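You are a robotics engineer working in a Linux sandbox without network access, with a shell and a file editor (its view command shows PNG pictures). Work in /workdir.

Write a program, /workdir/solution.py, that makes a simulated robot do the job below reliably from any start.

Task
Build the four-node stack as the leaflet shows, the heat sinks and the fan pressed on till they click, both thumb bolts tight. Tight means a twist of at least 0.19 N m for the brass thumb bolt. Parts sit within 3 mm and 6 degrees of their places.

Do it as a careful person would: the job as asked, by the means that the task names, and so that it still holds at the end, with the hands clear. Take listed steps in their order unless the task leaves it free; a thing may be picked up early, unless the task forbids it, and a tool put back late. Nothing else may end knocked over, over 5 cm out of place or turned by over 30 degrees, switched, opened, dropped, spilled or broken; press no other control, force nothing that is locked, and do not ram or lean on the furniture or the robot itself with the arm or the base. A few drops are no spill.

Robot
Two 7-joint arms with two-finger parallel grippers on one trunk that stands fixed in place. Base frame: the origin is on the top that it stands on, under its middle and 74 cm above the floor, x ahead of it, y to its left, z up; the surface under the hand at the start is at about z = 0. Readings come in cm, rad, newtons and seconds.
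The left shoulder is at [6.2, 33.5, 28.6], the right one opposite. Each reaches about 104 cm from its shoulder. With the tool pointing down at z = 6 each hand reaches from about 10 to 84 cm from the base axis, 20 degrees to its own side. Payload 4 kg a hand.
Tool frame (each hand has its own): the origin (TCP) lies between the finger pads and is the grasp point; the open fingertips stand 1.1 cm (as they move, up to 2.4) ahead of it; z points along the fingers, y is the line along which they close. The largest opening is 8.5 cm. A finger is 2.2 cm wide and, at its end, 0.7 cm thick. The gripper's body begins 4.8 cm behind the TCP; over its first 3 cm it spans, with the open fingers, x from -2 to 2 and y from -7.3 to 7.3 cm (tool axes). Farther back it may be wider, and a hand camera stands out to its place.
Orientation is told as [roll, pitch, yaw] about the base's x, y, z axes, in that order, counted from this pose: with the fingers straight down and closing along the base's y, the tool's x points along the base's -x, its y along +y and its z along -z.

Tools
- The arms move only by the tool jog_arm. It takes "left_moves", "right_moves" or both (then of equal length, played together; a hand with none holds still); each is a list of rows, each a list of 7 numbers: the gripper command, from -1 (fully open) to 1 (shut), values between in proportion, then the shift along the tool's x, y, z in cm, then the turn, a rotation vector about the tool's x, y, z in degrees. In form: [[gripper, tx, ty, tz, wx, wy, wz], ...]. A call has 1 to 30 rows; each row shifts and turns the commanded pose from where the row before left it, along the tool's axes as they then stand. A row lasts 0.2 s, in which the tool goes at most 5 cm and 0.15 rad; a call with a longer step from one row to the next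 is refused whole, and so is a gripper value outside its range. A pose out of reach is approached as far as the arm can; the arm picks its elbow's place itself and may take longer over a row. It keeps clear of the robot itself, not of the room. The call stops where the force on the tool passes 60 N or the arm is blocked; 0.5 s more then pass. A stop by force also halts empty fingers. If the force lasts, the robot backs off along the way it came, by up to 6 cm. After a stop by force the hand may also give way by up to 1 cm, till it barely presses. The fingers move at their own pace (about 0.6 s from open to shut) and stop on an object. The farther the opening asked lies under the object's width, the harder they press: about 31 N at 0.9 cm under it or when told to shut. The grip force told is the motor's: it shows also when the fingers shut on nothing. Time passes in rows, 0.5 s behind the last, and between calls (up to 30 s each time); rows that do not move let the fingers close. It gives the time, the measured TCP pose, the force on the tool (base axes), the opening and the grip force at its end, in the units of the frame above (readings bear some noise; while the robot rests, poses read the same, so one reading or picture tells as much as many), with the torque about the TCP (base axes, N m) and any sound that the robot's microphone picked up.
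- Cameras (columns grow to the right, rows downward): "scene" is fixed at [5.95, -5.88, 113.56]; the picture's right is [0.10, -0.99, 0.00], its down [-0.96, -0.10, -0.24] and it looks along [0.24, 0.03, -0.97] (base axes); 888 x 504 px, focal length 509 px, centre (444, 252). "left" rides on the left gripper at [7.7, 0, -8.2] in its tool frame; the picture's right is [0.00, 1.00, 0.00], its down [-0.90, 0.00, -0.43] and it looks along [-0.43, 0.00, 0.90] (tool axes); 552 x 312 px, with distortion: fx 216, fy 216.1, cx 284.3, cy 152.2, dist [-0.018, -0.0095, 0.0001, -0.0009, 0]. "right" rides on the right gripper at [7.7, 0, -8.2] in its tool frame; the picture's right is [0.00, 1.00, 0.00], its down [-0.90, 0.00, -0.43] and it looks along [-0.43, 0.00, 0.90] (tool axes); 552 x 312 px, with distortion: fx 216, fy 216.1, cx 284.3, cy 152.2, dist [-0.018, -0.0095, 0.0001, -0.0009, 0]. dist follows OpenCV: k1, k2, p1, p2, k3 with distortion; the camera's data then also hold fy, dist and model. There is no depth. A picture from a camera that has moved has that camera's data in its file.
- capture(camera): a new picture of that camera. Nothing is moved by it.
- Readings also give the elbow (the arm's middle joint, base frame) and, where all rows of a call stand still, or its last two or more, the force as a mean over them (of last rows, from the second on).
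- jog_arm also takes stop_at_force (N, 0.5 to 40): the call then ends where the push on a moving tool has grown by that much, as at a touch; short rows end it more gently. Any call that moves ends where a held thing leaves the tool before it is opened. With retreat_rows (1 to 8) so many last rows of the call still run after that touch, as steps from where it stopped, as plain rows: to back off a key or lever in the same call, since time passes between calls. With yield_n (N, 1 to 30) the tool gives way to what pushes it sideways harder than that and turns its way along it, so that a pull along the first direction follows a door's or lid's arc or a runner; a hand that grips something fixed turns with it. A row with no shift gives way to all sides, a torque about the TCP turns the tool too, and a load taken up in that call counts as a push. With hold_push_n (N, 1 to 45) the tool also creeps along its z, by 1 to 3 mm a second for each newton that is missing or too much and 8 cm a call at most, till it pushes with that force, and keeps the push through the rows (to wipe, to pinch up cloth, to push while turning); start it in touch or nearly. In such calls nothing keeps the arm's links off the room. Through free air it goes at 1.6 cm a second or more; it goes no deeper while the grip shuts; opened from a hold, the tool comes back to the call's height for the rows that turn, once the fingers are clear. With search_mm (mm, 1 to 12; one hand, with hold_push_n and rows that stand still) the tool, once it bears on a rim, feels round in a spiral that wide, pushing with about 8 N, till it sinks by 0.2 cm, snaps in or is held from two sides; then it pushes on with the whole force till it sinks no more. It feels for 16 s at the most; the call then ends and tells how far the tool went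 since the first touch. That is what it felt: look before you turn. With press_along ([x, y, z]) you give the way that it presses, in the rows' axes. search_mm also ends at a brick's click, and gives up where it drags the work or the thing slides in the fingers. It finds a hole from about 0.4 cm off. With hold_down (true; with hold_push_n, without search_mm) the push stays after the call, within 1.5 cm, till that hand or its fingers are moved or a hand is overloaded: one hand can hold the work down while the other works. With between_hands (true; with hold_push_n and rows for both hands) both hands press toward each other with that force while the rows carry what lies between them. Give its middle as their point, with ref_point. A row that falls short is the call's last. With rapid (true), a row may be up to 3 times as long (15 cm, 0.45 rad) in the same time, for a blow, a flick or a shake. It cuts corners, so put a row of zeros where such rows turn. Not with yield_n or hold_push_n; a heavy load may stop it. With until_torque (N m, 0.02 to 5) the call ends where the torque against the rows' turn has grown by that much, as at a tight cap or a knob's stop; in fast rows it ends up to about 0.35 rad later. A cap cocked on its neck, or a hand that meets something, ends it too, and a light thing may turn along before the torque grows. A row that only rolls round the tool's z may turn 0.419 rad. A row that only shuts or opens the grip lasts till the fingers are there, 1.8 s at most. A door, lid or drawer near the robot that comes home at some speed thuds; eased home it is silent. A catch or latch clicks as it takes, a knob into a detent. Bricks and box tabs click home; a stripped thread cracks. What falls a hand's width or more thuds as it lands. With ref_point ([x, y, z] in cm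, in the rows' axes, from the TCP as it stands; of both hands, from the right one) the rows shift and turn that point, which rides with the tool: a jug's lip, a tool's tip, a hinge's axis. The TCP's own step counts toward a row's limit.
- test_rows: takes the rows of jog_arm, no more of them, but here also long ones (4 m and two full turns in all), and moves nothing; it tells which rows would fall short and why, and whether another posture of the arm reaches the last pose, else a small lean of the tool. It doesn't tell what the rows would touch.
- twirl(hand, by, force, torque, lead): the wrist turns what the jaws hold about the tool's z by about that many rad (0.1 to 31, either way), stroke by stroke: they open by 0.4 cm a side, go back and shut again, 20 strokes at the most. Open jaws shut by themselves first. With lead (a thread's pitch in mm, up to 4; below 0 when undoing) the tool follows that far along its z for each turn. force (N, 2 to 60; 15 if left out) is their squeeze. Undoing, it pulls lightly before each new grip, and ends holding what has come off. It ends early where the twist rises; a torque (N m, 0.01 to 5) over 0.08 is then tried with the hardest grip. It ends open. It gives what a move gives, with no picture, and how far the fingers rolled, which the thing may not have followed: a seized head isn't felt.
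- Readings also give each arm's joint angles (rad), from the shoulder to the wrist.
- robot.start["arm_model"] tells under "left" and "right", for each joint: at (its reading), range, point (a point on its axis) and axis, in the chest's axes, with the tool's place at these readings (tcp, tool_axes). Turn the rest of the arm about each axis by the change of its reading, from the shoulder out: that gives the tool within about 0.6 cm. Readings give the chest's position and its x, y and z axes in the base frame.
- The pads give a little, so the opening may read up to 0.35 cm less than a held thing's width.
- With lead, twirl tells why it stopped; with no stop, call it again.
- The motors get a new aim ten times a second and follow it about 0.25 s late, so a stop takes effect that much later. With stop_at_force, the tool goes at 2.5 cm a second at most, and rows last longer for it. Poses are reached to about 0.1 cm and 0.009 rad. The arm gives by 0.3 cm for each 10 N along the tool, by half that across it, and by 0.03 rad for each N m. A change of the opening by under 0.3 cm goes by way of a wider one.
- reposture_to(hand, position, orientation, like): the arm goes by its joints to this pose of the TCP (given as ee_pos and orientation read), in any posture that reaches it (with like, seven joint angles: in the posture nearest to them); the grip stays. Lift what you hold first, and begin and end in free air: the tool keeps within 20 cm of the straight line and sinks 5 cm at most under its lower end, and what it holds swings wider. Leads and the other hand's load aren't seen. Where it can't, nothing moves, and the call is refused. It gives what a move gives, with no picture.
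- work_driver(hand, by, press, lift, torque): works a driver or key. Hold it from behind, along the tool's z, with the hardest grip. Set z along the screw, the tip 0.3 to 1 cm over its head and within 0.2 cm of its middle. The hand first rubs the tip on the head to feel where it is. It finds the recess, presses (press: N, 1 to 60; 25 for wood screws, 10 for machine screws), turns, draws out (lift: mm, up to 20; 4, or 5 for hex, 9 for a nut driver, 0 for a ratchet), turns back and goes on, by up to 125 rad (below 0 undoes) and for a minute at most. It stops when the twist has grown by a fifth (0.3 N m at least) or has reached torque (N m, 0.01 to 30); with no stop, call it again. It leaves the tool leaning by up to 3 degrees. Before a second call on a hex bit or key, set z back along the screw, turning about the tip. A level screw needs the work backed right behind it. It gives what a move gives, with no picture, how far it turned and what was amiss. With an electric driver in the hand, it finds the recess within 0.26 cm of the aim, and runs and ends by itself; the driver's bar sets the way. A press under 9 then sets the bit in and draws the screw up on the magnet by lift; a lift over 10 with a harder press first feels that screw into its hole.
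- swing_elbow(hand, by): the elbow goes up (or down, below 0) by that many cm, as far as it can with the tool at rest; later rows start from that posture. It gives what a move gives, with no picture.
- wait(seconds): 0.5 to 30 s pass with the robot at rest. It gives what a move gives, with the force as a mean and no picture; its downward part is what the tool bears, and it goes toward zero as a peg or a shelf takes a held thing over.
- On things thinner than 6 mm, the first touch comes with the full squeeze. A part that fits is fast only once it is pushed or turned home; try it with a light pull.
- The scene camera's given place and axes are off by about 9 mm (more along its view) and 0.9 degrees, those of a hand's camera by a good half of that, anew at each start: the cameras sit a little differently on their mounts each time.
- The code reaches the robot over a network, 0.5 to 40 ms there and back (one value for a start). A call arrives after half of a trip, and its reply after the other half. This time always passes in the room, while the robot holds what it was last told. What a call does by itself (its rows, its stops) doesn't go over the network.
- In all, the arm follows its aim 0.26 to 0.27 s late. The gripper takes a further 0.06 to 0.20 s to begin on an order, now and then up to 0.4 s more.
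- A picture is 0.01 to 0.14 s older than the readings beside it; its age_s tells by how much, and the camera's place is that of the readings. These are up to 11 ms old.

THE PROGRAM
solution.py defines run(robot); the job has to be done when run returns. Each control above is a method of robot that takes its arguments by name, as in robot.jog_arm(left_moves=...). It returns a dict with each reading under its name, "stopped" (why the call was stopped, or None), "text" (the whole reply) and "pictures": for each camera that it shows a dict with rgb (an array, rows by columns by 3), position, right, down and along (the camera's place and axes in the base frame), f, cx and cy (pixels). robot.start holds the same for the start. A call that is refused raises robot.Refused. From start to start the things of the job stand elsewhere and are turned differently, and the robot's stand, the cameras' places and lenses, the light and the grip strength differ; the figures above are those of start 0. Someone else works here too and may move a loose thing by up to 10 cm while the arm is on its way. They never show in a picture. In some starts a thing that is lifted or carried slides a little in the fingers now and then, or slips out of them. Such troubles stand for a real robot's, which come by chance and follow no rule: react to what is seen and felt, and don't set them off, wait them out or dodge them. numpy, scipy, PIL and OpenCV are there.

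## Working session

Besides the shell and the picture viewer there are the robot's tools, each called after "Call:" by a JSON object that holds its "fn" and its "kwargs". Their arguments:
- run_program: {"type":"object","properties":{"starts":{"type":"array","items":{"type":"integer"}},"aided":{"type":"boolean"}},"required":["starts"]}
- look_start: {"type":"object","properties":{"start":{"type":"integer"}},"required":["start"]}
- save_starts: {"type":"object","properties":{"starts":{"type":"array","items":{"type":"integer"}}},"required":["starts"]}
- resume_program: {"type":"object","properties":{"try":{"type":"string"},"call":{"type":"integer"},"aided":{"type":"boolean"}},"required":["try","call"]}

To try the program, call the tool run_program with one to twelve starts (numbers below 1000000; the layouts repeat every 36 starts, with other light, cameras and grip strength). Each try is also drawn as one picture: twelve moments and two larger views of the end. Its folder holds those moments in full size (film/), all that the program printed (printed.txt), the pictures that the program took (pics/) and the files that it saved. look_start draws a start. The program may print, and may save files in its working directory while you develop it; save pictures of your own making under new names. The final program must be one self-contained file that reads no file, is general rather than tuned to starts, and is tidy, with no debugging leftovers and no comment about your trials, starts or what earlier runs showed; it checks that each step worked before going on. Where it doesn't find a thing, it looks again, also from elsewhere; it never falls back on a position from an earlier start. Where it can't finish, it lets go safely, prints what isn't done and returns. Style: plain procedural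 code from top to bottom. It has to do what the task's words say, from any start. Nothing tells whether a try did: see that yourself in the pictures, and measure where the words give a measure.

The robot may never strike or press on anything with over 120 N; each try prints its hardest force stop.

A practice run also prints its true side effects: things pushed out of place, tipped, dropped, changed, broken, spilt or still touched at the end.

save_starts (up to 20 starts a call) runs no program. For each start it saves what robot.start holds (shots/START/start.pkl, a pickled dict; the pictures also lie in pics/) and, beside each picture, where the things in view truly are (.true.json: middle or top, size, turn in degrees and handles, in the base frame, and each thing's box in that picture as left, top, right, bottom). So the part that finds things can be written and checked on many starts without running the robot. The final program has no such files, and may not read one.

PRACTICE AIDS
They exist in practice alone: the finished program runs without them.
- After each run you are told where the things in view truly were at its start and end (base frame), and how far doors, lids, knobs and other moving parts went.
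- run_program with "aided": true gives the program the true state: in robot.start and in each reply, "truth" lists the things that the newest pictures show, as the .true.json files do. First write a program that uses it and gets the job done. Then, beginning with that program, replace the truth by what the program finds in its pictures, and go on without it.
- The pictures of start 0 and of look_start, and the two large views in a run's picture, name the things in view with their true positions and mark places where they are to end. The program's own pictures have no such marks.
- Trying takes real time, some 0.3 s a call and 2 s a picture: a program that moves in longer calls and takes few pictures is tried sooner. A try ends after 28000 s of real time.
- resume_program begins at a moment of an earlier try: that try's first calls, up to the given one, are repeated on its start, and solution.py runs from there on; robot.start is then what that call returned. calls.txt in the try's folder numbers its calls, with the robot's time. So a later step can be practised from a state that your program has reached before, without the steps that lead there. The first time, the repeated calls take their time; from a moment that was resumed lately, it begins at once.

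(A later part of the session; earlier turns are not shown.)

```bash
cd /workdir && cat src/45_calibrate.py src/50_find.py
```

```text
def crossings(first, second, rays, mount):
    """For pairs of camera poses and rays: by what angle the rays miss each other, and where they cross."""
    first, second = first @ mount, second @ mount
    a = np.einsum("...ij,...j->...i", first[..., :3, :3], rays[:, 0])
    b = np.einsum("...ij,...j->...i", second[..., :3, :3], rays[:, 1])
    base, normal = second[..., :3, 3] - first[..., :3, 3], np.cross(a, b)
    square = (normal ** 2).sum(axis=1) + 1e-12
    range_a, range_b = [(np.cross(base, ray) * normal).sum(axis=1) / square for ray in (b, a)]
    miss = (unit(normal) * base).sum(axis=1) / np.hypot(range_a, range_b)
    return miss, first[..., :3, 3] + a * range_a[:, None]


def calibrate_by_features(hand, views):
    """Finds how the camera sits on the hand from spots that show in two pictures."""
    views = [view for view in views if view["hand"] == hand]
    sift, features = cv2.SIFT_create(contrastThreshold=0.02, enable_precise_upscale=True), []
    for view in views:
        spots, looks = sift.detectAndCompute(cv2.cvtColor(view["rgb"], cv2.COLOR_RGB2GRAY), open_pixels(view))
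        small = [i for i, spot in enumerate(spots) if spot.size < 9]
        if len(small) > 9:
            features.append((view["given"], to_rays(view, [spots[i].pt for i in small]), np.sqrt(looks[small])))
    pairs = []
    for i, (first, first_rays, first_looks) in enumerate(features):
        for second, second_rays, second_looks in features[:i]:
            matches = cv2.BFMatcher().knnMatch(first_looks, second_looks, k=2)
            rays = np.array([(first_rays[best.queryIdx], second_rays[best.trainIdx])
                             for best, runner_up in matches if best.distance < 0.8 * runner_up.distance])
            if len(rays) and distance(first, second) > 4:
                miss, points = crossings(first, second, rays, np.eye(4))
                near = np.linalg.norm(points - first[:3, 3], axis=1) < 70
                pairs += [(first, second, pair) for pair in rays[(abs(miss) < 0.06) & near & (abs(points[:, 2] - 8) < 12)]]
    if len(pairs) < 20:
        return
    first, second, rays = map(np.array, zip(*pairs))
    step = np.zeros(6)
    for scale in (0.02, 0.005, 0.0015):
        step = least_squares(lambda x: np.r_[crossings(first, second, rays, nudge(x))[0], x[:3] * [0.002, 0.002, 0.0005]], step,
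                             loss="cauchy", f_scale=scale, x_scale=[1, 1, 1, 0.03, 0.03, 0.03]).x
    ARMS[hand]["mount"] = nudge(step)
    miss = crossings(first, second, rays, nudge(step))[0]  #DEV
    LOG("calibrated", hand, len(pairs), (abs(miss) < 0.003).sum(), step[:3], np.degrees(step[3:]))  #DEV


# ---------------------------------------------------------------- fitting a model to pictures

RESTING = np.array([0.3, 0.3, 1e-4, 1e-5, 1e-5, 0.06])   # how far a pose may be off: flat on a support
LOOSE = np.array([0.3, 0.3, 0.3, 0.1, 0.1, 0.08])        # and tilted or raised in any way
SINK_TOP = np.array([[[x, y, 1.32] for y in np.linspace(-0.9, 0.9, 37)] for x in np.linspace(-1, 1, 15)])
DRIVE_SIDE = np.array([[x, -0.57, z] for x in np.linspace(-3.2, 3.2, 65) for z in np.linspace(0.2, 2.0, 19)])


def paint_maps(view):
    """Per pixel, how well it suits each paint up to "print", from 0 to 255."""
    if "paints" not in view:
        smooth = cv2.GaussianBlur(view["rgb"].astype(np.float32) + 4, (0, 0), 0.8)
        hue, saturation, value = cv2.split(cv2.cvtColor(smooth, cv2.COLOR_RGB2HSV))
        maps = [np.minimum(2 - 1.5 * abs((hue - middle + 180) % 360 - 180) / tolerance,
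                           0.5 + 8 * np.minimum(saturation - least, most - saturation))
                for middle, tolerance, least, most in HUES.values()]
        around = cv2.blur(cv2.dilate(cv2.medianBlur(view["rgb"].max(axis=2), 31), np.ones((41, 41))), (41, 41)) + 4.0
        busy = cv2.GaussianBlur(abs(cv2.Laplacian(value, cv2.CV_32F)), (0, 0), 1.2)
        maps += [2.2 - 4 * value / around, np.minimum(4 * value / around - 2.6, 3.5 - 8 * saturation),
                 np.minimum(4 - 10 * saturation, 8 * value / around - 1), busy / 6]
        view["paints"] = [(255 * np.clip(one, 0, 1)).astype(np.uint8) for one in maps]
    return view["paints"]


def in_sight(view, points, solids):
    """Whether the picture shows each point."""
    eye = camera_pose(view)[:3, 3]
    seen = sample(open_pixels(view), project(view, points)[None], cv2.INTER_NEAREST)[0] > 0
    size = extents(solids)
    between = ((solids[:, :3] + size > np.minimum(points.min(axis=0), eye))
               & (solids[:, :3] - size < np.maximum(points.max(axis=0), eye))).all(axis=1)
    seen[seen] = ~hidden(points[seen], eye, solids[between])
    return seen


def exposure(kind, pose, view, screens):
    """What share of a thing's edges lies in a picture and behind none of the screens."""
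    return in_sight(view, apply(pose, MODELS[kind]["edges"][:60, :3]), screens).mean()


def edge_marks(view, kind, pose, screens, reach, most):
    """Searches a picture across a model's edges, `reach` pixels to each side.

    Gives per edge point its place, the pixels it moves across the edge per cm, and the offsets
    and strengths of the clearest changes of colour there.
    """
    edges = MODELS[kind]["edges"][:most]
    points, directions = apply(pose, edges[:, :3]), edges[:, 3:6] @ pose[:3, :3].T
    sideways = np.cross(directions, unit(points - camera_pose(view)[:3, 3]))
    points += edges[:, 6:] * unit(sideways)
    seen = in_sight(view, points, np.vstack([placed(MODELS[kind]["solids"], pose)[0], screens]))
    seen &= np.linalg.norm(sideways, axis=1) > 0.25
    if not seen.any():
        return np.zeros((0, 16))
    points, directions = points[seen], directions[seen]
    pixels = project(view, points)
    rates = (project(view, points[:, None] + 0.01 * np.eye(3)) - pixels[:, None]) / 0.01
    along = unit(np.einsum("ni,nij->nj", directions, rates))
    across = along[:, ::-1] * [1, -1]
    offsets = np.arange(-reach - 1, reach + 1.1, 0.5)
    lines = pixels[:, None] + across[:, None] * offsets[:, None]
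    image = view["rgb"].astype(np.float32)
    colours = sum(sample(image, lines + side * along[:, None]) for side in (-1.2, 0, 1.2)) / 3
    slopes = np.linalg.norm(colours[:, 3:] - colours[:, :-3], axis=2)
    slopes *= sample(open_pixels(view), lines[:, 2:-1], cv2.INTER_NEAREST)
    strengths = slopes / (slopes + 8 + 0.1 * colours[:, 2:-1].mean(axis=2))
    strengths *= np.sqrt(slopes / (cv2.dilate(slopes, np.ones((1, 11))) + 1e-3))
    before, at, after = slopes[:, :-2], slopes[:, 1:-1], slopes[:, 2:]
    strengths = strengths[:, 1:-1] * ((at > before) & (at >= after))
    places = offsets[2:-3] + 0.25 + np.clip(0.25 * (after - before) / np.maximum(2 * at - before - after, 1e-3), -1, 1)
    best = np.argsort(-strengths, axis=1)[:, :5]
    return np.c_[points, np.einsum("nij,nj->ni", rates, across), np.take_along_axis(places, best, 1),
                 np.take_along_axis(strengths, best, 1)]


def mark_rates(marks, frame):
    """How many pixels each edge point moves for a shift and a turn in the axes of a frame."""
    pulls = marks[:, 3:6] @ frame[:3, :3]
    return np.c_[pulls, np.cross(apply(inverse(frame), marks[:, :3]), pulls)]


def mark_votes(marks, moves, width):
    return marks[:, 11:] * np.exp(-0.5 * ((marks[:, 6:11] - moves[..., None]) / width) ** 2)


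def settle(marks, rates, steps, spread, widths):
    """Draws each trial step toward the marks near it, and gives the one that then fits best."""
    for width in widths:
        votes = mark_votes(marks, steps @ rates.T, width)
        votes /= (votes.sum(axis=2, keepdims=True) + 0.4) * (3 * width) ** 2
        normal = (rates.T * votes.sum(axis=2)[:, None]) @ rates + np.diag(spread ** -2.0)
        steps = np.linalg.solve(normal, ((votes * marks[:, 6:11]).sum(axis=2) @ rates)[..., None])[..., 0]
    return steps[np.argmax(mark_votes(marks, steps @ rates.T, widths[-1]).max(axis=2).sum(axis=1))]


def middle(kind, pose):
    return apply(pose, MODELS[kind]["hull"][-1, :3])


def paint_match(kind, pose, views, screens):
    """How well the model's faces have their paints in the pictures, from 0 to 1."""
    faces = MODELS[kind]["faces"][:250]
    points, paints = apply(pose, faces[:, :3]), faces[:, 3].astype(int)
    solids = np.vstack([placed(MODELS[kind]["solids"], pose)[0], screens])
    sums, counts = np.zeros(len(PAINTS)), np.zeros(len(PAINTS))
    for view in views:
        seen, pixels = in_sight(view, points, solids), project(view, points)
        for paint in np.unique(paints[seen]):
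            values = sample(paint_maps(view)[paint], pixels[None, seen & (paints == paint)]) / 255
            sums[paint] += values.sum()
            counts[paint] += values.size
    return np.mean(sums[counts > 0] / counts[counts > 0]) if counts.any() else 0.0


def drive_sides(pose, views, screens):
    """Per picture of a drive's side: its brightness cell by cell, the cells that show, and a weight."""
    sides = []
    for view in views:
        for side in twins("drive", pose):
            eye, points = apply(inverse(side), camera_pose(view)[:3, 3]) - [0, -0.55, 1.1], apply(side, DRIVE_SIDE)
            seen = in_sight(view, points, screens)
            if eye[1] < 0 and seen.mean() > 0.3:
                brightness = sample(view["rgb"].astype(np.float32), project(view, points)[None])[0].mean(axis=1)
                sides.append((np.log(brightness + 8), seen, -eye[1] / (eye @ eye) * view["focal"][0] * seen.mean()))
    return sides


def correlation(values, pattern):
    return np.mean((values - values.mean()) * (pattern - pattern.mean())) / np.hypot(values.std(), 0.1) / (pattern.std() + 1e-6)


def label_match(pose, views, screens):
    """How clearly a drive's sides show a dark label; its bare metal mirrors whatever colour is around."""
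    bare = (abs(DRIVE_SIDE[:, 0]) > 2.2) | (abs(DRIVE_SIDE[:, 2] - 1.1) > 0.52)
    matches = [(correlation(values[seen], bare[seen]), weight) for values, seen, weight in drive_sides(pose, views, screens)]
    matches, weights = zip((0.55, 0.5), *matches)
    return 1.3 * np.average(matches, weights=weights)


def fit(kind, pose, views, screens, spread=RESTING, frame=None, rounds=(30, 1)):
    """Refines a pose until the model's edges lie on those of the pictures; gives it with a score from 0 to 1.

    `spread` tells how far off it may be, as a shift and a turn in the axes of `frame`.
    """
    frame = shift(*middle(kind, pose)) if frame is None else frame
    support = 0.0
    for trials in rounds:
        reach, most, widths = (10, 900 // max(len(views), 1), (2, 1.5, 1.2, 1, 0.8, 0.8)) if trials > 1 else (4, 600, (0.9, 0.7, 0.6))
        marks = np.vstack([np.zeros((0, 16))] + [edge_marks(view, kind, pose, screens, reach, most) for view in views])
        if len(marks) < 15:
            return pose, 0.0
        rates = mark_rates(marks, frame)
        steps = RANDOM.normal(0, spread, (trials, 6)) * np.linspace(0, 1.4, trials)[:, None]
        step = settle(marks, rates, steps, spread, widths)
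        pose = frame @ nudge(step) @ inverse(frame) @ pose
        on, before, after = mark_votes(marks, rates @ step + [[0], [-2.2], [2.2]], 0.7).max(axis=2).sum(axis=1)
        support = (on - 0.4 * (before + after)) / (len(marks) + 10)
    if kind == "drive":
        return pose, support * label_match(pose, views, screens)
    return pose, support * (0.2 + 0.8 * paint_match(kind, pose, views, screens))


def nearest_views(views, point, count=5):
    """The closest pictures that show a point."""
    showing = [view for view in views if sample(open_pixels(view), project(view, [[point]]), cv2.INTER_NEAREST)[0, 0]]
    return sorted(showing, key=lambda view: np.linalg.norm(camera_pose(view)[:3, 3] - point))[:count]


def calibrate_by_parts(things, views):
    """Refines both cameras' mounts together with the places of parts that lie flat on the bench."""
    for widths in ((2.5, 2, 1.5, 1, 1), (1, 0.8, 0.6, 0.6)):
        marks, rates = [], []
        for i, thing in enumerate(things):
            screens = thing_solids(standing(thing), "solids")
            for view in nearest_views(views, thing["pose"][:3, 3], 12):
                marks.append(edge_marks(view, thing["kind"], thing["pose"], screens, 6, 400))
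                rates.append(np.zeros((len(marks[-1]), 2 + len(things), 6)))
                rates[-1][:, HANDS.index(view["hand"])] = -mark_rates(marks[-1], camera_pose(view))
                rates[-1][:, 2 + i] = mark_rates(marks[-1], thing["pose"])
        spread = np.r_[np.tile([0.3, 0.3, 0.6, 0.01, 0.01, 0.01], 2), np.tile(RESTING, len(things))]
        steps = settle(np.vstack(marks), np.vstack(rates).reshape(-1, len(spread)), 0 * spread[None], spread, widths)
        steps = steps.reshape(-1, 6)
        for hand, step in zip(HANDS, steps):
            ARMS[hand]["mount"] = ARMS[hand]["mount"] @ nudge(step)
        for thing, step in zip(things, steps[2:]):
            thing["pose"] = thing["pose"] @ nudge(step)
        LOG("mount change", *[np.r_[s[:3], np.degrees(s[3:])] for s in steps[:2]])  #DEV


# ---------------------------------------------------------------- searching the bench

CELL = np.array([0.25, 0.25, 0.4])
BEARINGS = 8


def evidence(views, low, high):
    """Sweeps level planes through a box and averages what the pictures show at each cell.

    The maps hold, per level, the edges of each bearing followed by the paints.
    """
    xs, ys, zs = [np.arange(a, b + 0.01, step) for a, b, step in zip(low, high, CELL)]
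    angles = 2 * np.pi * np.arange(BEARINGS) / BEARINGS
    sums = np.zeros((len(zs), len(xs), len(ys), 3 + PAINTS.index("print")), np.float32)
    weights = np.full((len(zs), len(xs), len(ys), 1), 0.05, np.float32)
    for view in views:
        eye = camera_pose(view)[:3, 3]
        image = cv2.GaussianBlur(np.sqrt(view["rgb"].astype(np.float32) + 10), (0, 0), 28 / max(eye[2] - low[2], 10))
        paints = np.dstack(paint_maps(view))
        for level, z in enumerate(zs):
            points = np.stack(np.meshgrid(xs, ys, z, indexing="ij"), axis=-1)[:, :, 0]
            pixels = project(view, points)
            sight = points - eye
            weight = cv2.erode(sample(open_pixels(view), pixels, cv2.INTER_NEAREST), np.ones((3, 3)))
            weight = (weight * 900.0 * max(eye[2] - z, 0) / np.einsum("ijk,ijk->ij", sight, sight) ** 1.5).astype(np.float32)
            plane = sample(image, pixels)
            dx, dy = cv2.Sobel(plane, cv2.CV_32F, 0, 1), cv2.Sobel(plane, cv2.CV_32F, 1, 0)
            xx, yy, xy = [cv2.transform(product, np.ones((1, 3))) for product in (dx * dx, dy * dy, dx * dy)]
            scale = 255 * weight / (xx + yy + 5 * np.sqrt(xx + yy) + 1e-3)
            sums[level, :, :, :2] += np.dstack([(yy - xx) * scale, -2 * xy * scale])
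            sums[level, :, :, 2:] += sample(paints, pixels, cv2.INTER_NEAREST) * weight[..., None]
            weights[level] += weight[..., None]
    maps = np.moveaxis(sums / weights, 3, 0)
    edges = [np.cos(angle) * maps[0] + np.sin(angle) * maps[1] for angle in angles]
    return {"low": np.array(low, float), "maps": np.array(edges + list(maps[2:]), np.int16)}


def twins(kind, pose):
    """All poses in which a thing looks the same as in this one."""
    return [pose @ turn(2, yaw) for yaw in range(0, 360, MODELS[kind]["period"])]


def same_pose(kind, first, second, apart, degrees):
    return distance(first, second) < apart and alike(twins(kind, first), second, apart, degrees).any()


def overlaps(kind, pose, solids, depth):
    return clearance(placed(MODELS[kind]["solids"], pose), solids, 0.0)[0] < -depth


def template(kind, rest, top):
    """A resting model's level edges and faces that show from above: points, bearings, paints and weights."""
    model = MODELS[kind]
    edges, faces = model["edges"][:500], model["faces"][:300]
    points = apply(rest, np.vstack([edges[:, :3], faces[:, :3]]))
    directions, solids = edges[:, 3:6] @ rest[:3, :3].T, placed(model["solids"], rest)[0]
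    points[:len(edges)] += edges[:, 6:] * np.cross(directions, [0, 0, 1])
    shown = np.mean([~hidden(points, points + [12 * np.cos(a), 12 * np.sin(a), 30], solids) for a in range(6)], axis=0)
    shown *= points[:, 2] < top
    level = abs(directions[:, 2]) < 0.92
    chosen = np.flatnonzero(level & (shown[:len(edges)] > 0.3))[:int(4.5 * np.sqrt(len(edges)))]
    rows = [np.c_[points[chosen], np.arctan2(directions[chosen, 1], directions[chosen, 0]), 0 * chosen - 1,
                  shown[chosen] / shown[chosen].sum()]]
    paints = np.unique(faces[:, 3])
    for paint in paints:
        mine = np.flatnonzero((faces[:, 3] == paint) & (shown[len(edges):] > 0.6))[:24]
        rows += [np.r_[points[len(edges) + i], 0, paint, 0.4 / len(paints) / len(mine)] for i in mine]
    return np.vstack(rows)


def proposals(kind, field, rests, yaws, count, screens, rises=1):
    """The poses of a model that suit the evidence best, over resting poses, yaws, places and `rises` levels."""
    maps, found = field["maps"], []
    levels, rows, columns = maps.shape[1:]
    for rest in rests:
        marks = template(kind, rest, field["low"][2] + levels * CELL[2])
        margin = int(np.linalg.norm(marks[:, :2], axis=1).max() / CELL[0]) + 2
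        for yaw in yaws:
            cells = np.round((apply(turn(2, yaw), marks[:, :3]) - [0, 0, field["low"][2]]) / CELL).astype(int)
            bearings = np.round((marks[:, 3] + np.radians(yaw)) / np.pi * BEARINGS) % BEARINGS
            channels = np.where(marks[:, 4] < 0, bearings, BEARINGS + marks[:, 4]).astype(int)
            total = np.zeros((rises, rows + 2 * margin, columns + 2 * margin), np.float32)
            for (i, j, k), channel, weight in zip(cells.tolist(), channels, marks[:, 5].astype(np.float32)):
                if 0 <= k < levels:
                    layers = maps[channel, k:k + rises]
                    total[:len(layers), margin - i:margin - i + rows, margin - j:margin - j + columns] += weight * layers
            best = total.max(axis=0)
            peaks = np.argwhere((best == cv2.dilate(best, np.ones((7, 7)))) & (best > 0.3 * best.max()))
            for i, j in peaks[np.argsort(-best[tuple(peaks.T)])[:count]]:
                place = np.array([i - margin, j - margin, total[:, i, j].argmax()]) * CELL + [*field["low"][:2], 0]
                found.append((best[i, j], shift(*place) @ turn(2, yaw) @ rest))
    poses, known = [], [middle(kind, thing["pose"]) for thing in of_kind(kind) if ORDER.count(kind) > 1]
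    for _, pose in sorted(found, key=lambda entry: -entry[0]):
        if any(np.linalg.norm(middle(kind, pose) - spot) < 2 for spot in known):
            continue
        if not any(same_pose(kind, pose, kept, 1.2, 20) for kept in poses) and not overlaps(kind, pose, screens, 0.7):
            poses.append(pose)
            if len(poses) == count:
                break
    return poses
```

```bash
cd /workdir && cat src/55_search.py
```

```text
def laid(kind, rotation):
    """The pose in which a turned thing just touches the bench, with its middle over the origin."""
    solids = placed(MODELS[kind]["hull" if kind == "bolt" else "solids"], rotation)[0]
    return shift(*-middle(kind, rotation)[:2], (extents(solids)[:, 2] - solids[:, 2]).max()) @ rotation


def yaws_of(kind, period=None):
    return spaced(0, period or MODELS[kind]["period"], min(np.degrees(0.5 / np.hypot(*MODELS[kind]["hull"][0, 12:14])), 15))


def footprints(field, things, margin):
    """Which cells of the evidence lie under these things."""
    mask = np.zeros(field["maps"].shape[2:], np.uint8)
    signs = np.array(np.meshgrid([-1, 1], [-1, 1], [-1, 1])).reshape(3, 8).T
    for solid in thing_solids(things):
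        corners = solid[:3] + (signs * (solid[12:15] + margin)) @ axes_of(solid).T
        cv2.fillConvexPoly(mask, cv2.convexHull(np.round((corners - field["low"]) / CELL)[:, [1, 0]].astype(np.int32)), 1)
    return mask > 0


def tilted_proposals(kind, views, spot, rest, yaws, screens):
    """Poses near a spot and up to 1.6 cm above it in which a thing leans on others."""
    rests = [shift(0, 0, spot[2]) @ laid(kind, turn(2, way) @ turn(0, tilt) @ turn(2, -way) @ rest)
             for tilt, ways in ((0, 1), (13, 8), (27, 12)) for way in np.arange(ways) * 360 / ways]
    reach = np.linalg.norm(MODELS[kind]["hull"][0, 12:15]) + 2.4
    near = evidence(nearest_views(views, spot, 8), spot - [reach, reach, 0], spot + [reach, reach, 0.65 * reach])
    return proposals(kind, near, rests, yaws, 6, screens, rises=5)


def board_proposals(views, field, screens, others):
    """Boards often lean on other things, so each green patch is searched over tilts and heights as well."""
    green = field["maps"][BEARINGS + PAINTS.index("green"), :7].mean(axis=0)
    green[footprints(field, [thing for thing in others if thing["kind"] in ("green deck", "board")], 0.5)] = 0
    green = cv2.GaussianBlur(green, (0, 0), 7, borderType=cv2.BORDER_CONSTANT)
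    peaks = np.argwhere((green == cv2.dilate(green, np.ones((25, 25)))) & (green > 15))
    spots = [field["low"] + CELL * [*cell, 0] for cell in peaks[np.argsort(-green[tuple(peaks.T)])[:6]]]
    return sum((tilted_proposals("board", views, spot, np.eye(4), range(0, 360, 10), screens) for spot in spots), [])


def ranked(kind, tries, views, screens):
    """Fits each trial pose within its spread; gives scores and poses, the best first. What hardly shows counts less."""
    found = []
    for pose, spread in tries:
        showing = nearest_views(views, middle(kind, pose), 6)
        pose, score = fit(kind, pose, showing, screens, spread, rounds=(30, 10, 1))
        shares = sorted(exposure(kind, pose, view, screens) for view in showing)
        found.append((score * min(sum(shares[-3:]) / 1.7, 1) * (0.95 if spread is LOOSE else 1), pose))
    return sorted(found, key=lambda entry: -entry[0])


def fallen_tries(kind, views, low, high, screens):
    """Trial poses, each with its spread, for a thing that lies any way up with its lowest point within a box."""
    field = evidence(views, low, np.add(high, [0, 0, 3.6]))
    sides = {"drive": [(0, 0), (0, 90)], "heat sink": [(0, 0), (0, 90), (1, 90)], "fan": [(0, 0), (0, 90), (0, 180)],
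             "bolt": [(0, 86)], "board": [(0, 0), (1, 191)]}.get(kind, [(0, 0), (0, 180)])
    tries = []
    for rest in (shift(0, 0, low[2]) @ laid(kind, turn(*side)) for side in sides):
        yaws = yaws_of(kind, 180 if kind in SMALL_PARTS else 360)
        tries += [(pose, RESTING) for pose in proposals(kind, field, [rest], yaws, 4, screens)]
        for pose in proposals(kind, field, [rest], yaws, 3, screens, rises=int((high[2] - low[2]) / CELL[2]) + 1):
            hull = placed(MODELS[kind]["hull"], pose)[0]
            spot = np.r_[hull[-1, :2], max((hull[:, 2] - extents(hull)[:, 2]).min() - 1.2, 0)]
            leaning = tilted_proposals(kind, views, spot, pose_of([0, 0, 0], pose[:3, :3]), range(-15, 20, 5), screens)
            tries += [(one, LOOSE) for one in [pose] + leaning]
    return tries


def findings(kind, views, field):
    """Scores and poses at which things of a kind may lie within the evidence, the best first."""
    others = standing()
    screens, flat = thing_solids(others, "solids"), [np.eye(4)]
    if kind == "leaflet":
        poses = proposals(kind, field, [shift(0, 0, 0.55) @ turn(1, 30)], (-1.5, 0, 1.5), 40, screens)
        tries = [(pose, np.array([0.5, 1, 0.1, 1e-5, 0.01, 0.02])) for pose in poses if pose[0, 3] > STATE["back wall"] - 26]
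    elif kind == "bolt":
        poses = proposals(kind, field, [shift(0, 0, HOLDER_FLOOR)], [0], 10, screens)
        tries = [(pose, np.array([0.3, 0.3, 0.1, 0.01, 0.01, 1e-5])) for pose in poses]
    elif kind == "holder":
        feet = [thing["pose"][:3, 3] * [1, 1, 0] for thing in others if thing["kind"] == "bolt"]
        tries = [(shift(*(a + b) / 2) @ turn(2, np.degrees(np.arctan2(*(b - a)[1::-1]))), RESTING)
                 for a, b in zip(feet, feet[1:])]
    elif kind == "board":
        poses = board_proposals(views, field, screens, others)
        tries = [(pose, LOOSE) for pose in poses] + [(pose, RESTING) for pose in poses if pose[2, 3] < 0.1]
    else:
        count = {"drive": 45, "heat sink": 16}.get(kind, 5)
        poses = proposals(kind, field, flat, yaws_of(kind), count, screens)
        if kind in ("base", "roof"):
            poses += [pose @ turn(2, yaw) for pose in poses for yaw in (90, 180, 270)]
        if kind == "drive":
            poses += [pose @ shift(0, y, 0) for pose in poses for y in (-0.9, 0.9)]
            poses += proposals(kind, field, [laid(kind, turn(0, 90))], yaws_of(kind), 6, screens)
            poses += [thing["pose"] @ shift(0, y, 0.5) for thing in others if thing["kind"] == "rack" for y in RACK_SLOTS]
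        tries = [(pose, RESTING) for pose in poses]
    return ranked(kind, tries, views, screens)


def of_kind(kind):
    return [thing for thing in THINGS if thing["kind"] == kind]


def sure_score(kind):
    """From this score on, a fit is taken for the thing itself and not for something that resembles it."""
    return {"heat sink": 0.27, "board": 0.17, "bolt": 0.17}.get(kind, 0.21)


def has_room(kind, pose):
    """Whether a thing could lie in this pose beside all those that are known."""
    known = of_kind(kind)
    if any(distance(pose, one["pose"]) < (42 if kind == "leaflet" else 1) for one in known):
        return False
    if overlaps(kind, pose, thing_solids(known), 0.3) or (kind in ORDER and pose[1, 3] > STATE["side wall"] + 92):
        return False
    depth = {"drive": 0.2, "heat sink": 0.35, "board": 0.35, "bolt": 9, "holder": 9}.get(kind, 0.68)
    return not overlaps(kind, pose, thing_solids(standing(), "solids"), depth)


def accept(kind, number, found, trusted=True):
    """Adds the best findings of a kind to the known things, until there are `number` of them."""
    for score, pose in sorted(found, key=lambda entry: -entry[0]):
        if score > 0.08 and has_room(kind, pose): LOG("found" if len(of_kind(kind)) < number else "  spare", kind, round(score, 2), DESC(pose))  #DEV
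        if len(of_kind(kind)) < number and score > max(sure_score(kind) - 0.12, 0.09) and has_room(kind, pose):
            THINGS.append({"kind": kind, "pose": pose, "seated": False, "sure": trusted and score > sure_score(kind)})
            THINGS[-1]["score"] = score  #DEV


def discover(kind, number, views, field):
    accept(kind, number, findings(kind, views, field))


def mark_clutter(field):
    """Whatever is coloured and not a known thing belongs to another job and is kept clear of."""
    kinds = [BEARINGS + PAINTS.index(paint) for paint in ("blue", "green", "red", "wood", "brass")]
    odd = (field["maps"][kinds, 2].sum(axis=0) > 170) & ~footprints(field, THINGS, 1.0)
    rows, columns = np.array(odd.shape) // 12
    share = odd[:rows * 12, :columns * 12].reshape(rows, 12, columns, 12).mean(axis=(1, 3))
    for i, j in np.argwhere(share > 0.2):
        x, y, _ = field["low"] + CELL * [12 * i + 5.5, 12 * j + 5.5, 0]
        if STATE["side wall"] + 65 < y < STATE["side wall"] + 100 and 5 < x < STATE["back wall"] - 20:
            THINGS.append({"kind": "clutter", "pose": shift(x, y, 0), "seated": False})


def bench_evidence(views, height=2.8):
    return evidence(views, [-4, STATE["side wall"], 0], [STATE["back wall"], STATE["side wall"] + 100, height])


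def take_stock(views):
    """Finds the leaflets, the fixtures and all parts in the pictures of a survey."""
    back, side = STATE["back wall"], STATE["side wall"]
    discover("leaflet", 2, views, evidence(views, [back - 28, side, 0], [back - 8, side + 135, 4.4]))
    for view in views:
        del view["open"]
    field = bench_evidence(views, 4.4)
    for kind in (*DECKS, "roof", "fan", "base"):
        discover(kind, 1, views, field)
    calibrate_by_parts([thing for thing in THINGS if thing["kind"] != "leaflet"], views)
    for kind, number in (("mat", 1), ("rack", 1), ("board", 4)):
        discover(kind, number, views, field)
    mark_clutter(field)
    discover("bolt", 2, views, evidence(views, [20, side, 13.8], [back, side + 40, 15.0]))
    field["maps"] = field["maps"][..., :int(78 / CELL[1])]
    for kind, number in (("holder", 1), ("heat sink", 4), ("drive", 4)):
        field["maps"][:, :, footprints(field, THINGS, 0.3)] = 0
        discover(kind, number, views, field)


def first_survey():
    """Surveys the bench from high up and well away from its back, where tall things may stand."""
    views = [make_view(hand, STATE["robot"].start["pictures"][hand]) for hand in HANDS]
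    find_walls(views)
    side, STATE["back wall"] = STATE["side wall"], 68
    MODELS["unseen"] = {"hull": solids_of([[44, side, 0, 80, side + 130, 16], [57, side + 19, 0, 80, side + 130, 27]])}
    THINGS.append({"kind": "unseen", "pose": np.eye(4)})
    views += survey(bench_spots())
    THINGS.clear()
    for hand in HANDS:
        calibrate_by_features(hand, views)
    find_walls(views)
    take_stock(views)


def look_around(point, count, ranges=(24, 30, 37), unlike=(), facing=(0, 0, 1)):
    """Pictures of a point from several sides, by the arm that is at work if it stands well to it."""
    def awkwardness(hand):
        reach = np.linalg.norm(point[:2] - ARMS[hand]["points"][0, :2])
        return max(reach - 62, 0) + max(16 - reach, 0) + 3 * parked(hand)
    hand, views = min(HANDS, key=awkwardness), []
    for _ in range(count):
        views += filter(None, [look_at(hand, point, ranges, [*unlike, *views], 0.5, facing)])
    return views


def forget(thing):
    THINGS[:] = [one for one in THINGS if one is not thing]


def search(kind, views, spot, reach, guesses=()):
    """Scores and poses, the best first, of a part that may lie any way up within `reach` of a spot."""
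    first, last = np.array([[-4, STATE["side wall"]], [STATE["back wall"], STATE["side wall"] + 99]])
    low, high = np.clip(spot[:2] - reach, first, last - 5), np.clip(spot[:2] + reach, first + 5, last)
    bottom, top = (13.8, 15.0) if kind == "bolt" else (0, 4.4)
    field, screens = evidence(views, [*low, bottom], [*high, top]), thing_solids(standing(), "solids")
    if kind in SMALL_PARTS:
        field["maps"][:, :, footprints(field, standing(), 0.3)] = 0
    tries = [(pose, spread) for pose in guesses for spread in (RESTING, LOOSE)]
    tries += fallen_tries(kind, views, [*low, 0], [*high, 3.6], screens)
    if STACK and np.linalg.norm(spot[:2] - STACK[0]["pose"][:2, 3]) < reach + 6:
        plate = top_plate()["pose"][:3, 3]
        tries += fallen_tries(kind, views, plate - [10, 10, 0], plate + [10, 10, 3.6], screens)
    found = findings(kind, views, field)
    for score, pose in ranked(kind, tries, views, screens):
        gap, height = [clearance(placed(MODELS[kind]["solids"], pose), under)[0] for under in (screens, bench_solids())]
        borne = gap < 0.3 or (height < 0.3 and abs(pose[2, :3]).max() > 0.99)
        found.append((score * (height > -0.25) * (1 if borne else 0.6), pose))
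    return sorted((entry for entry in found if has_room(kind, entry[1])), key=lambda entry: -entry[0])


def search_bench(kind, scatter):
    """Surveys the whole bench anew for the loose things of a kind, and keeps one more find than there should be."""
    THINGS[:] = [thing for thing in THINGS if thing["kind"] != kind or thing["seated"]]
    found = search(kind, survey(bench_spots(scatter)), np.array([35, STATE["side wall"] + 45, 0]), 45)
    accept(kind, ORDER.count(kind) + 1, found, trusted=False)


def look_under(pose):
    """Searches the place from which a thing was lifted for small parts that are still missing."""
    missing = [kind for kind in SMALL_PARTS if sum(thing["sure"] for thing in of_kind(kind)) < ORDER.count(kind)]
    views = look_around(pose[:3, 3], 3 * bool(missing))
    for kind in missing:
        found = [entry for entry in search(kind, views, pose[:3, 3], 8) if entry[0] > 0.85 * sure_score(kind)]
        accept(kind, len(of_kind(kind)) + 2, found, trusted=False)


def fin_signs(pose, views, screens):
    """Above zero if a heat sink's top shows the stripes of its fins, below zero if it is seen to be smooth."""
    points, across, stripes = apply(pose, SINK_TOP), SINK_TOP[0, :, 1], []
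    window = np.hanning(len(across)) / np.hanning(len(across)).sum()
    for view in views:
        pixels, ahead = project(view, points), (camera_pose(view)[:3, 3] - points[0, 0]) @ pose[:3, 2] > 0
        if ahead and np.linalg.norm(pixels[0, 0] - pixels[0, -1]) > 14 and in_sight(view, points[7], screens).all():
            brightness = sample(view["rgb"].astype(np.float32), pixels).mean(axis=(0, 2))
            stripes.append(abs(window * (brightness - window @ brightness) @ np.exp(2j * np.pi * across / FIN_PITCH)))
    LOG("fins", np.array(stripes))  #DEV
    return max(stripes, default=0.55) - 0.55


def label_signs(pose, views, screens):
    """Above zero if the two dark gaps between the words of a drive's label lie as they do when it stands upright."""
    x, line = DRIVE_SIDE[:, 0], abs(DRIVE_SIDE[:, 2] - 1.1) < 0.25
    pattern = line * sum(side * np.exp(-((x + side * gap) / 0.13) ** 2) for gap in (-0.47, 0.83) for side in (-1, 1))
    sides = drive_sides(pose, views, screens)
    return sum(weight * (values @ pattern) for values, seen, weight in sides if seen[line].all()) / 600


def right_way_up(kind, pose):
    """A heat sink or a drive has the same outline upside down: gives the pose that close pictures bear out."""
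    normal, signs = (pose[:3, 1], label_signs) if kind == "drive" else (pose[:3, 2], fin_signs)
    views, screens = [], thing_solids(standing(), "solids")
    for facing in (normal, -normal):
        views += look_around(middle(kind, pose), 1, (17, 20, 24, 30), views, facing if facing[2] > -0.6 else -facing)
    closer = fit(kind, pose, views, screens, RESTING / 3, rounds=(6, 1))[0]
    flip = shift(0, 0, 2 * MODELS[kind]["hull"][0, 2]) @ turn(1, 180)
    LOG("way up", kind, signs(closer, views, screens), signs(closer @ flip, views, screens))  #DEV
    return pose @ flip if signs(closer @ flip, views, screens) > signs(closer, views, screens) + 0.15 else pose


def spot_of(kind, pose):
    """Where to look for a thing that was let go of in this pose."""
    x, y, z = middle(kind, pose)
    floor = top_plate()["pose"][2, 3] if np.linalg.norm([x, y] - STACK[0]["pose"][:2, 3]) < 8 else 0
    return np.array([x, y, 10 if kind == "bolt" and pose[2, 3] < 1 and z > 10 else min(z, floor + 1.5)])


def find_again(thing):
    """Searches around a thing's last known pose, then farther out, then close by the best find; tells if it was found."""
    forget(thing)
    kind, guesses, views = thing["kind"], [thing["pose"]], []
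    for guess, reach, ranges in ((0, 13, (24, 30, 37)), (0, 27, (34, 40, 28)), (-1, 8, (20, 24, 30, 37))):
        spot = spot_of(kind, guesses[guess])
        views += look_around(spot, 3, ranges)
        score, pose = (search(kind, views, spot, reach, guesses) + [(0, guesses[0])])[0]
        LOG("found again", kind, reach, round(score, 2), DESC(pose), middle(kind, pose))  #DEV
        guesses.append(pose)
        if thing["sure"] and same_pose(kind, pose, guesses[0], 0.7, 10):
            score *= 1.7
        if score > sure_score(kind) and np.linalg.norm(spot_of(kind, pose) - spot) < 11:
            break
    if score < 0.7 * sure_score(kind):
        return False
    thing.update(pose=right_way_up(kind, pose) if kind in SMALL_PARTS else pose, sure=True)
    THINGS.append(thing)
    return True


def top_plate():
    return next(thing for thing in STACK[::-1] if thing["kind"] in (*DECKS, "base", "roof"))


def move_stack(pose):
    """Lets all parts of the stack follow its top plate to a new pose."""
    change = pose @ inverse(top_plate()["pose"])
    for thing in STACK:
        thing["pose"] = change @ thing["pose"]


def find_stack():
    """Searches for the stack by its top plate, around the place where it stood."""
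    kind, before = top_plate()["kind"], top_plate()["pose"]
    spot, screens = before[:3, 3], thing_solids(standing(*STACK), "solids")
    views = look_around(spot, 3)
    field = evidence(views, spot - [20, 20, 0], spot + [20, 20, 3.6])
    poses = proposals(kind, field, [pose_of([0, 0, spot[2]], before[:3, :3])], range(-80, 81, 4), 4, screens)
    for score, pose in ranked(kind, [(pose, RESTING) for pose in poses], views, screens)[:1]:
        LOG("stack", score, DESC(before), DESC(pose))  #DEV
        if score > 0.12:
            move_stack(pose)
```

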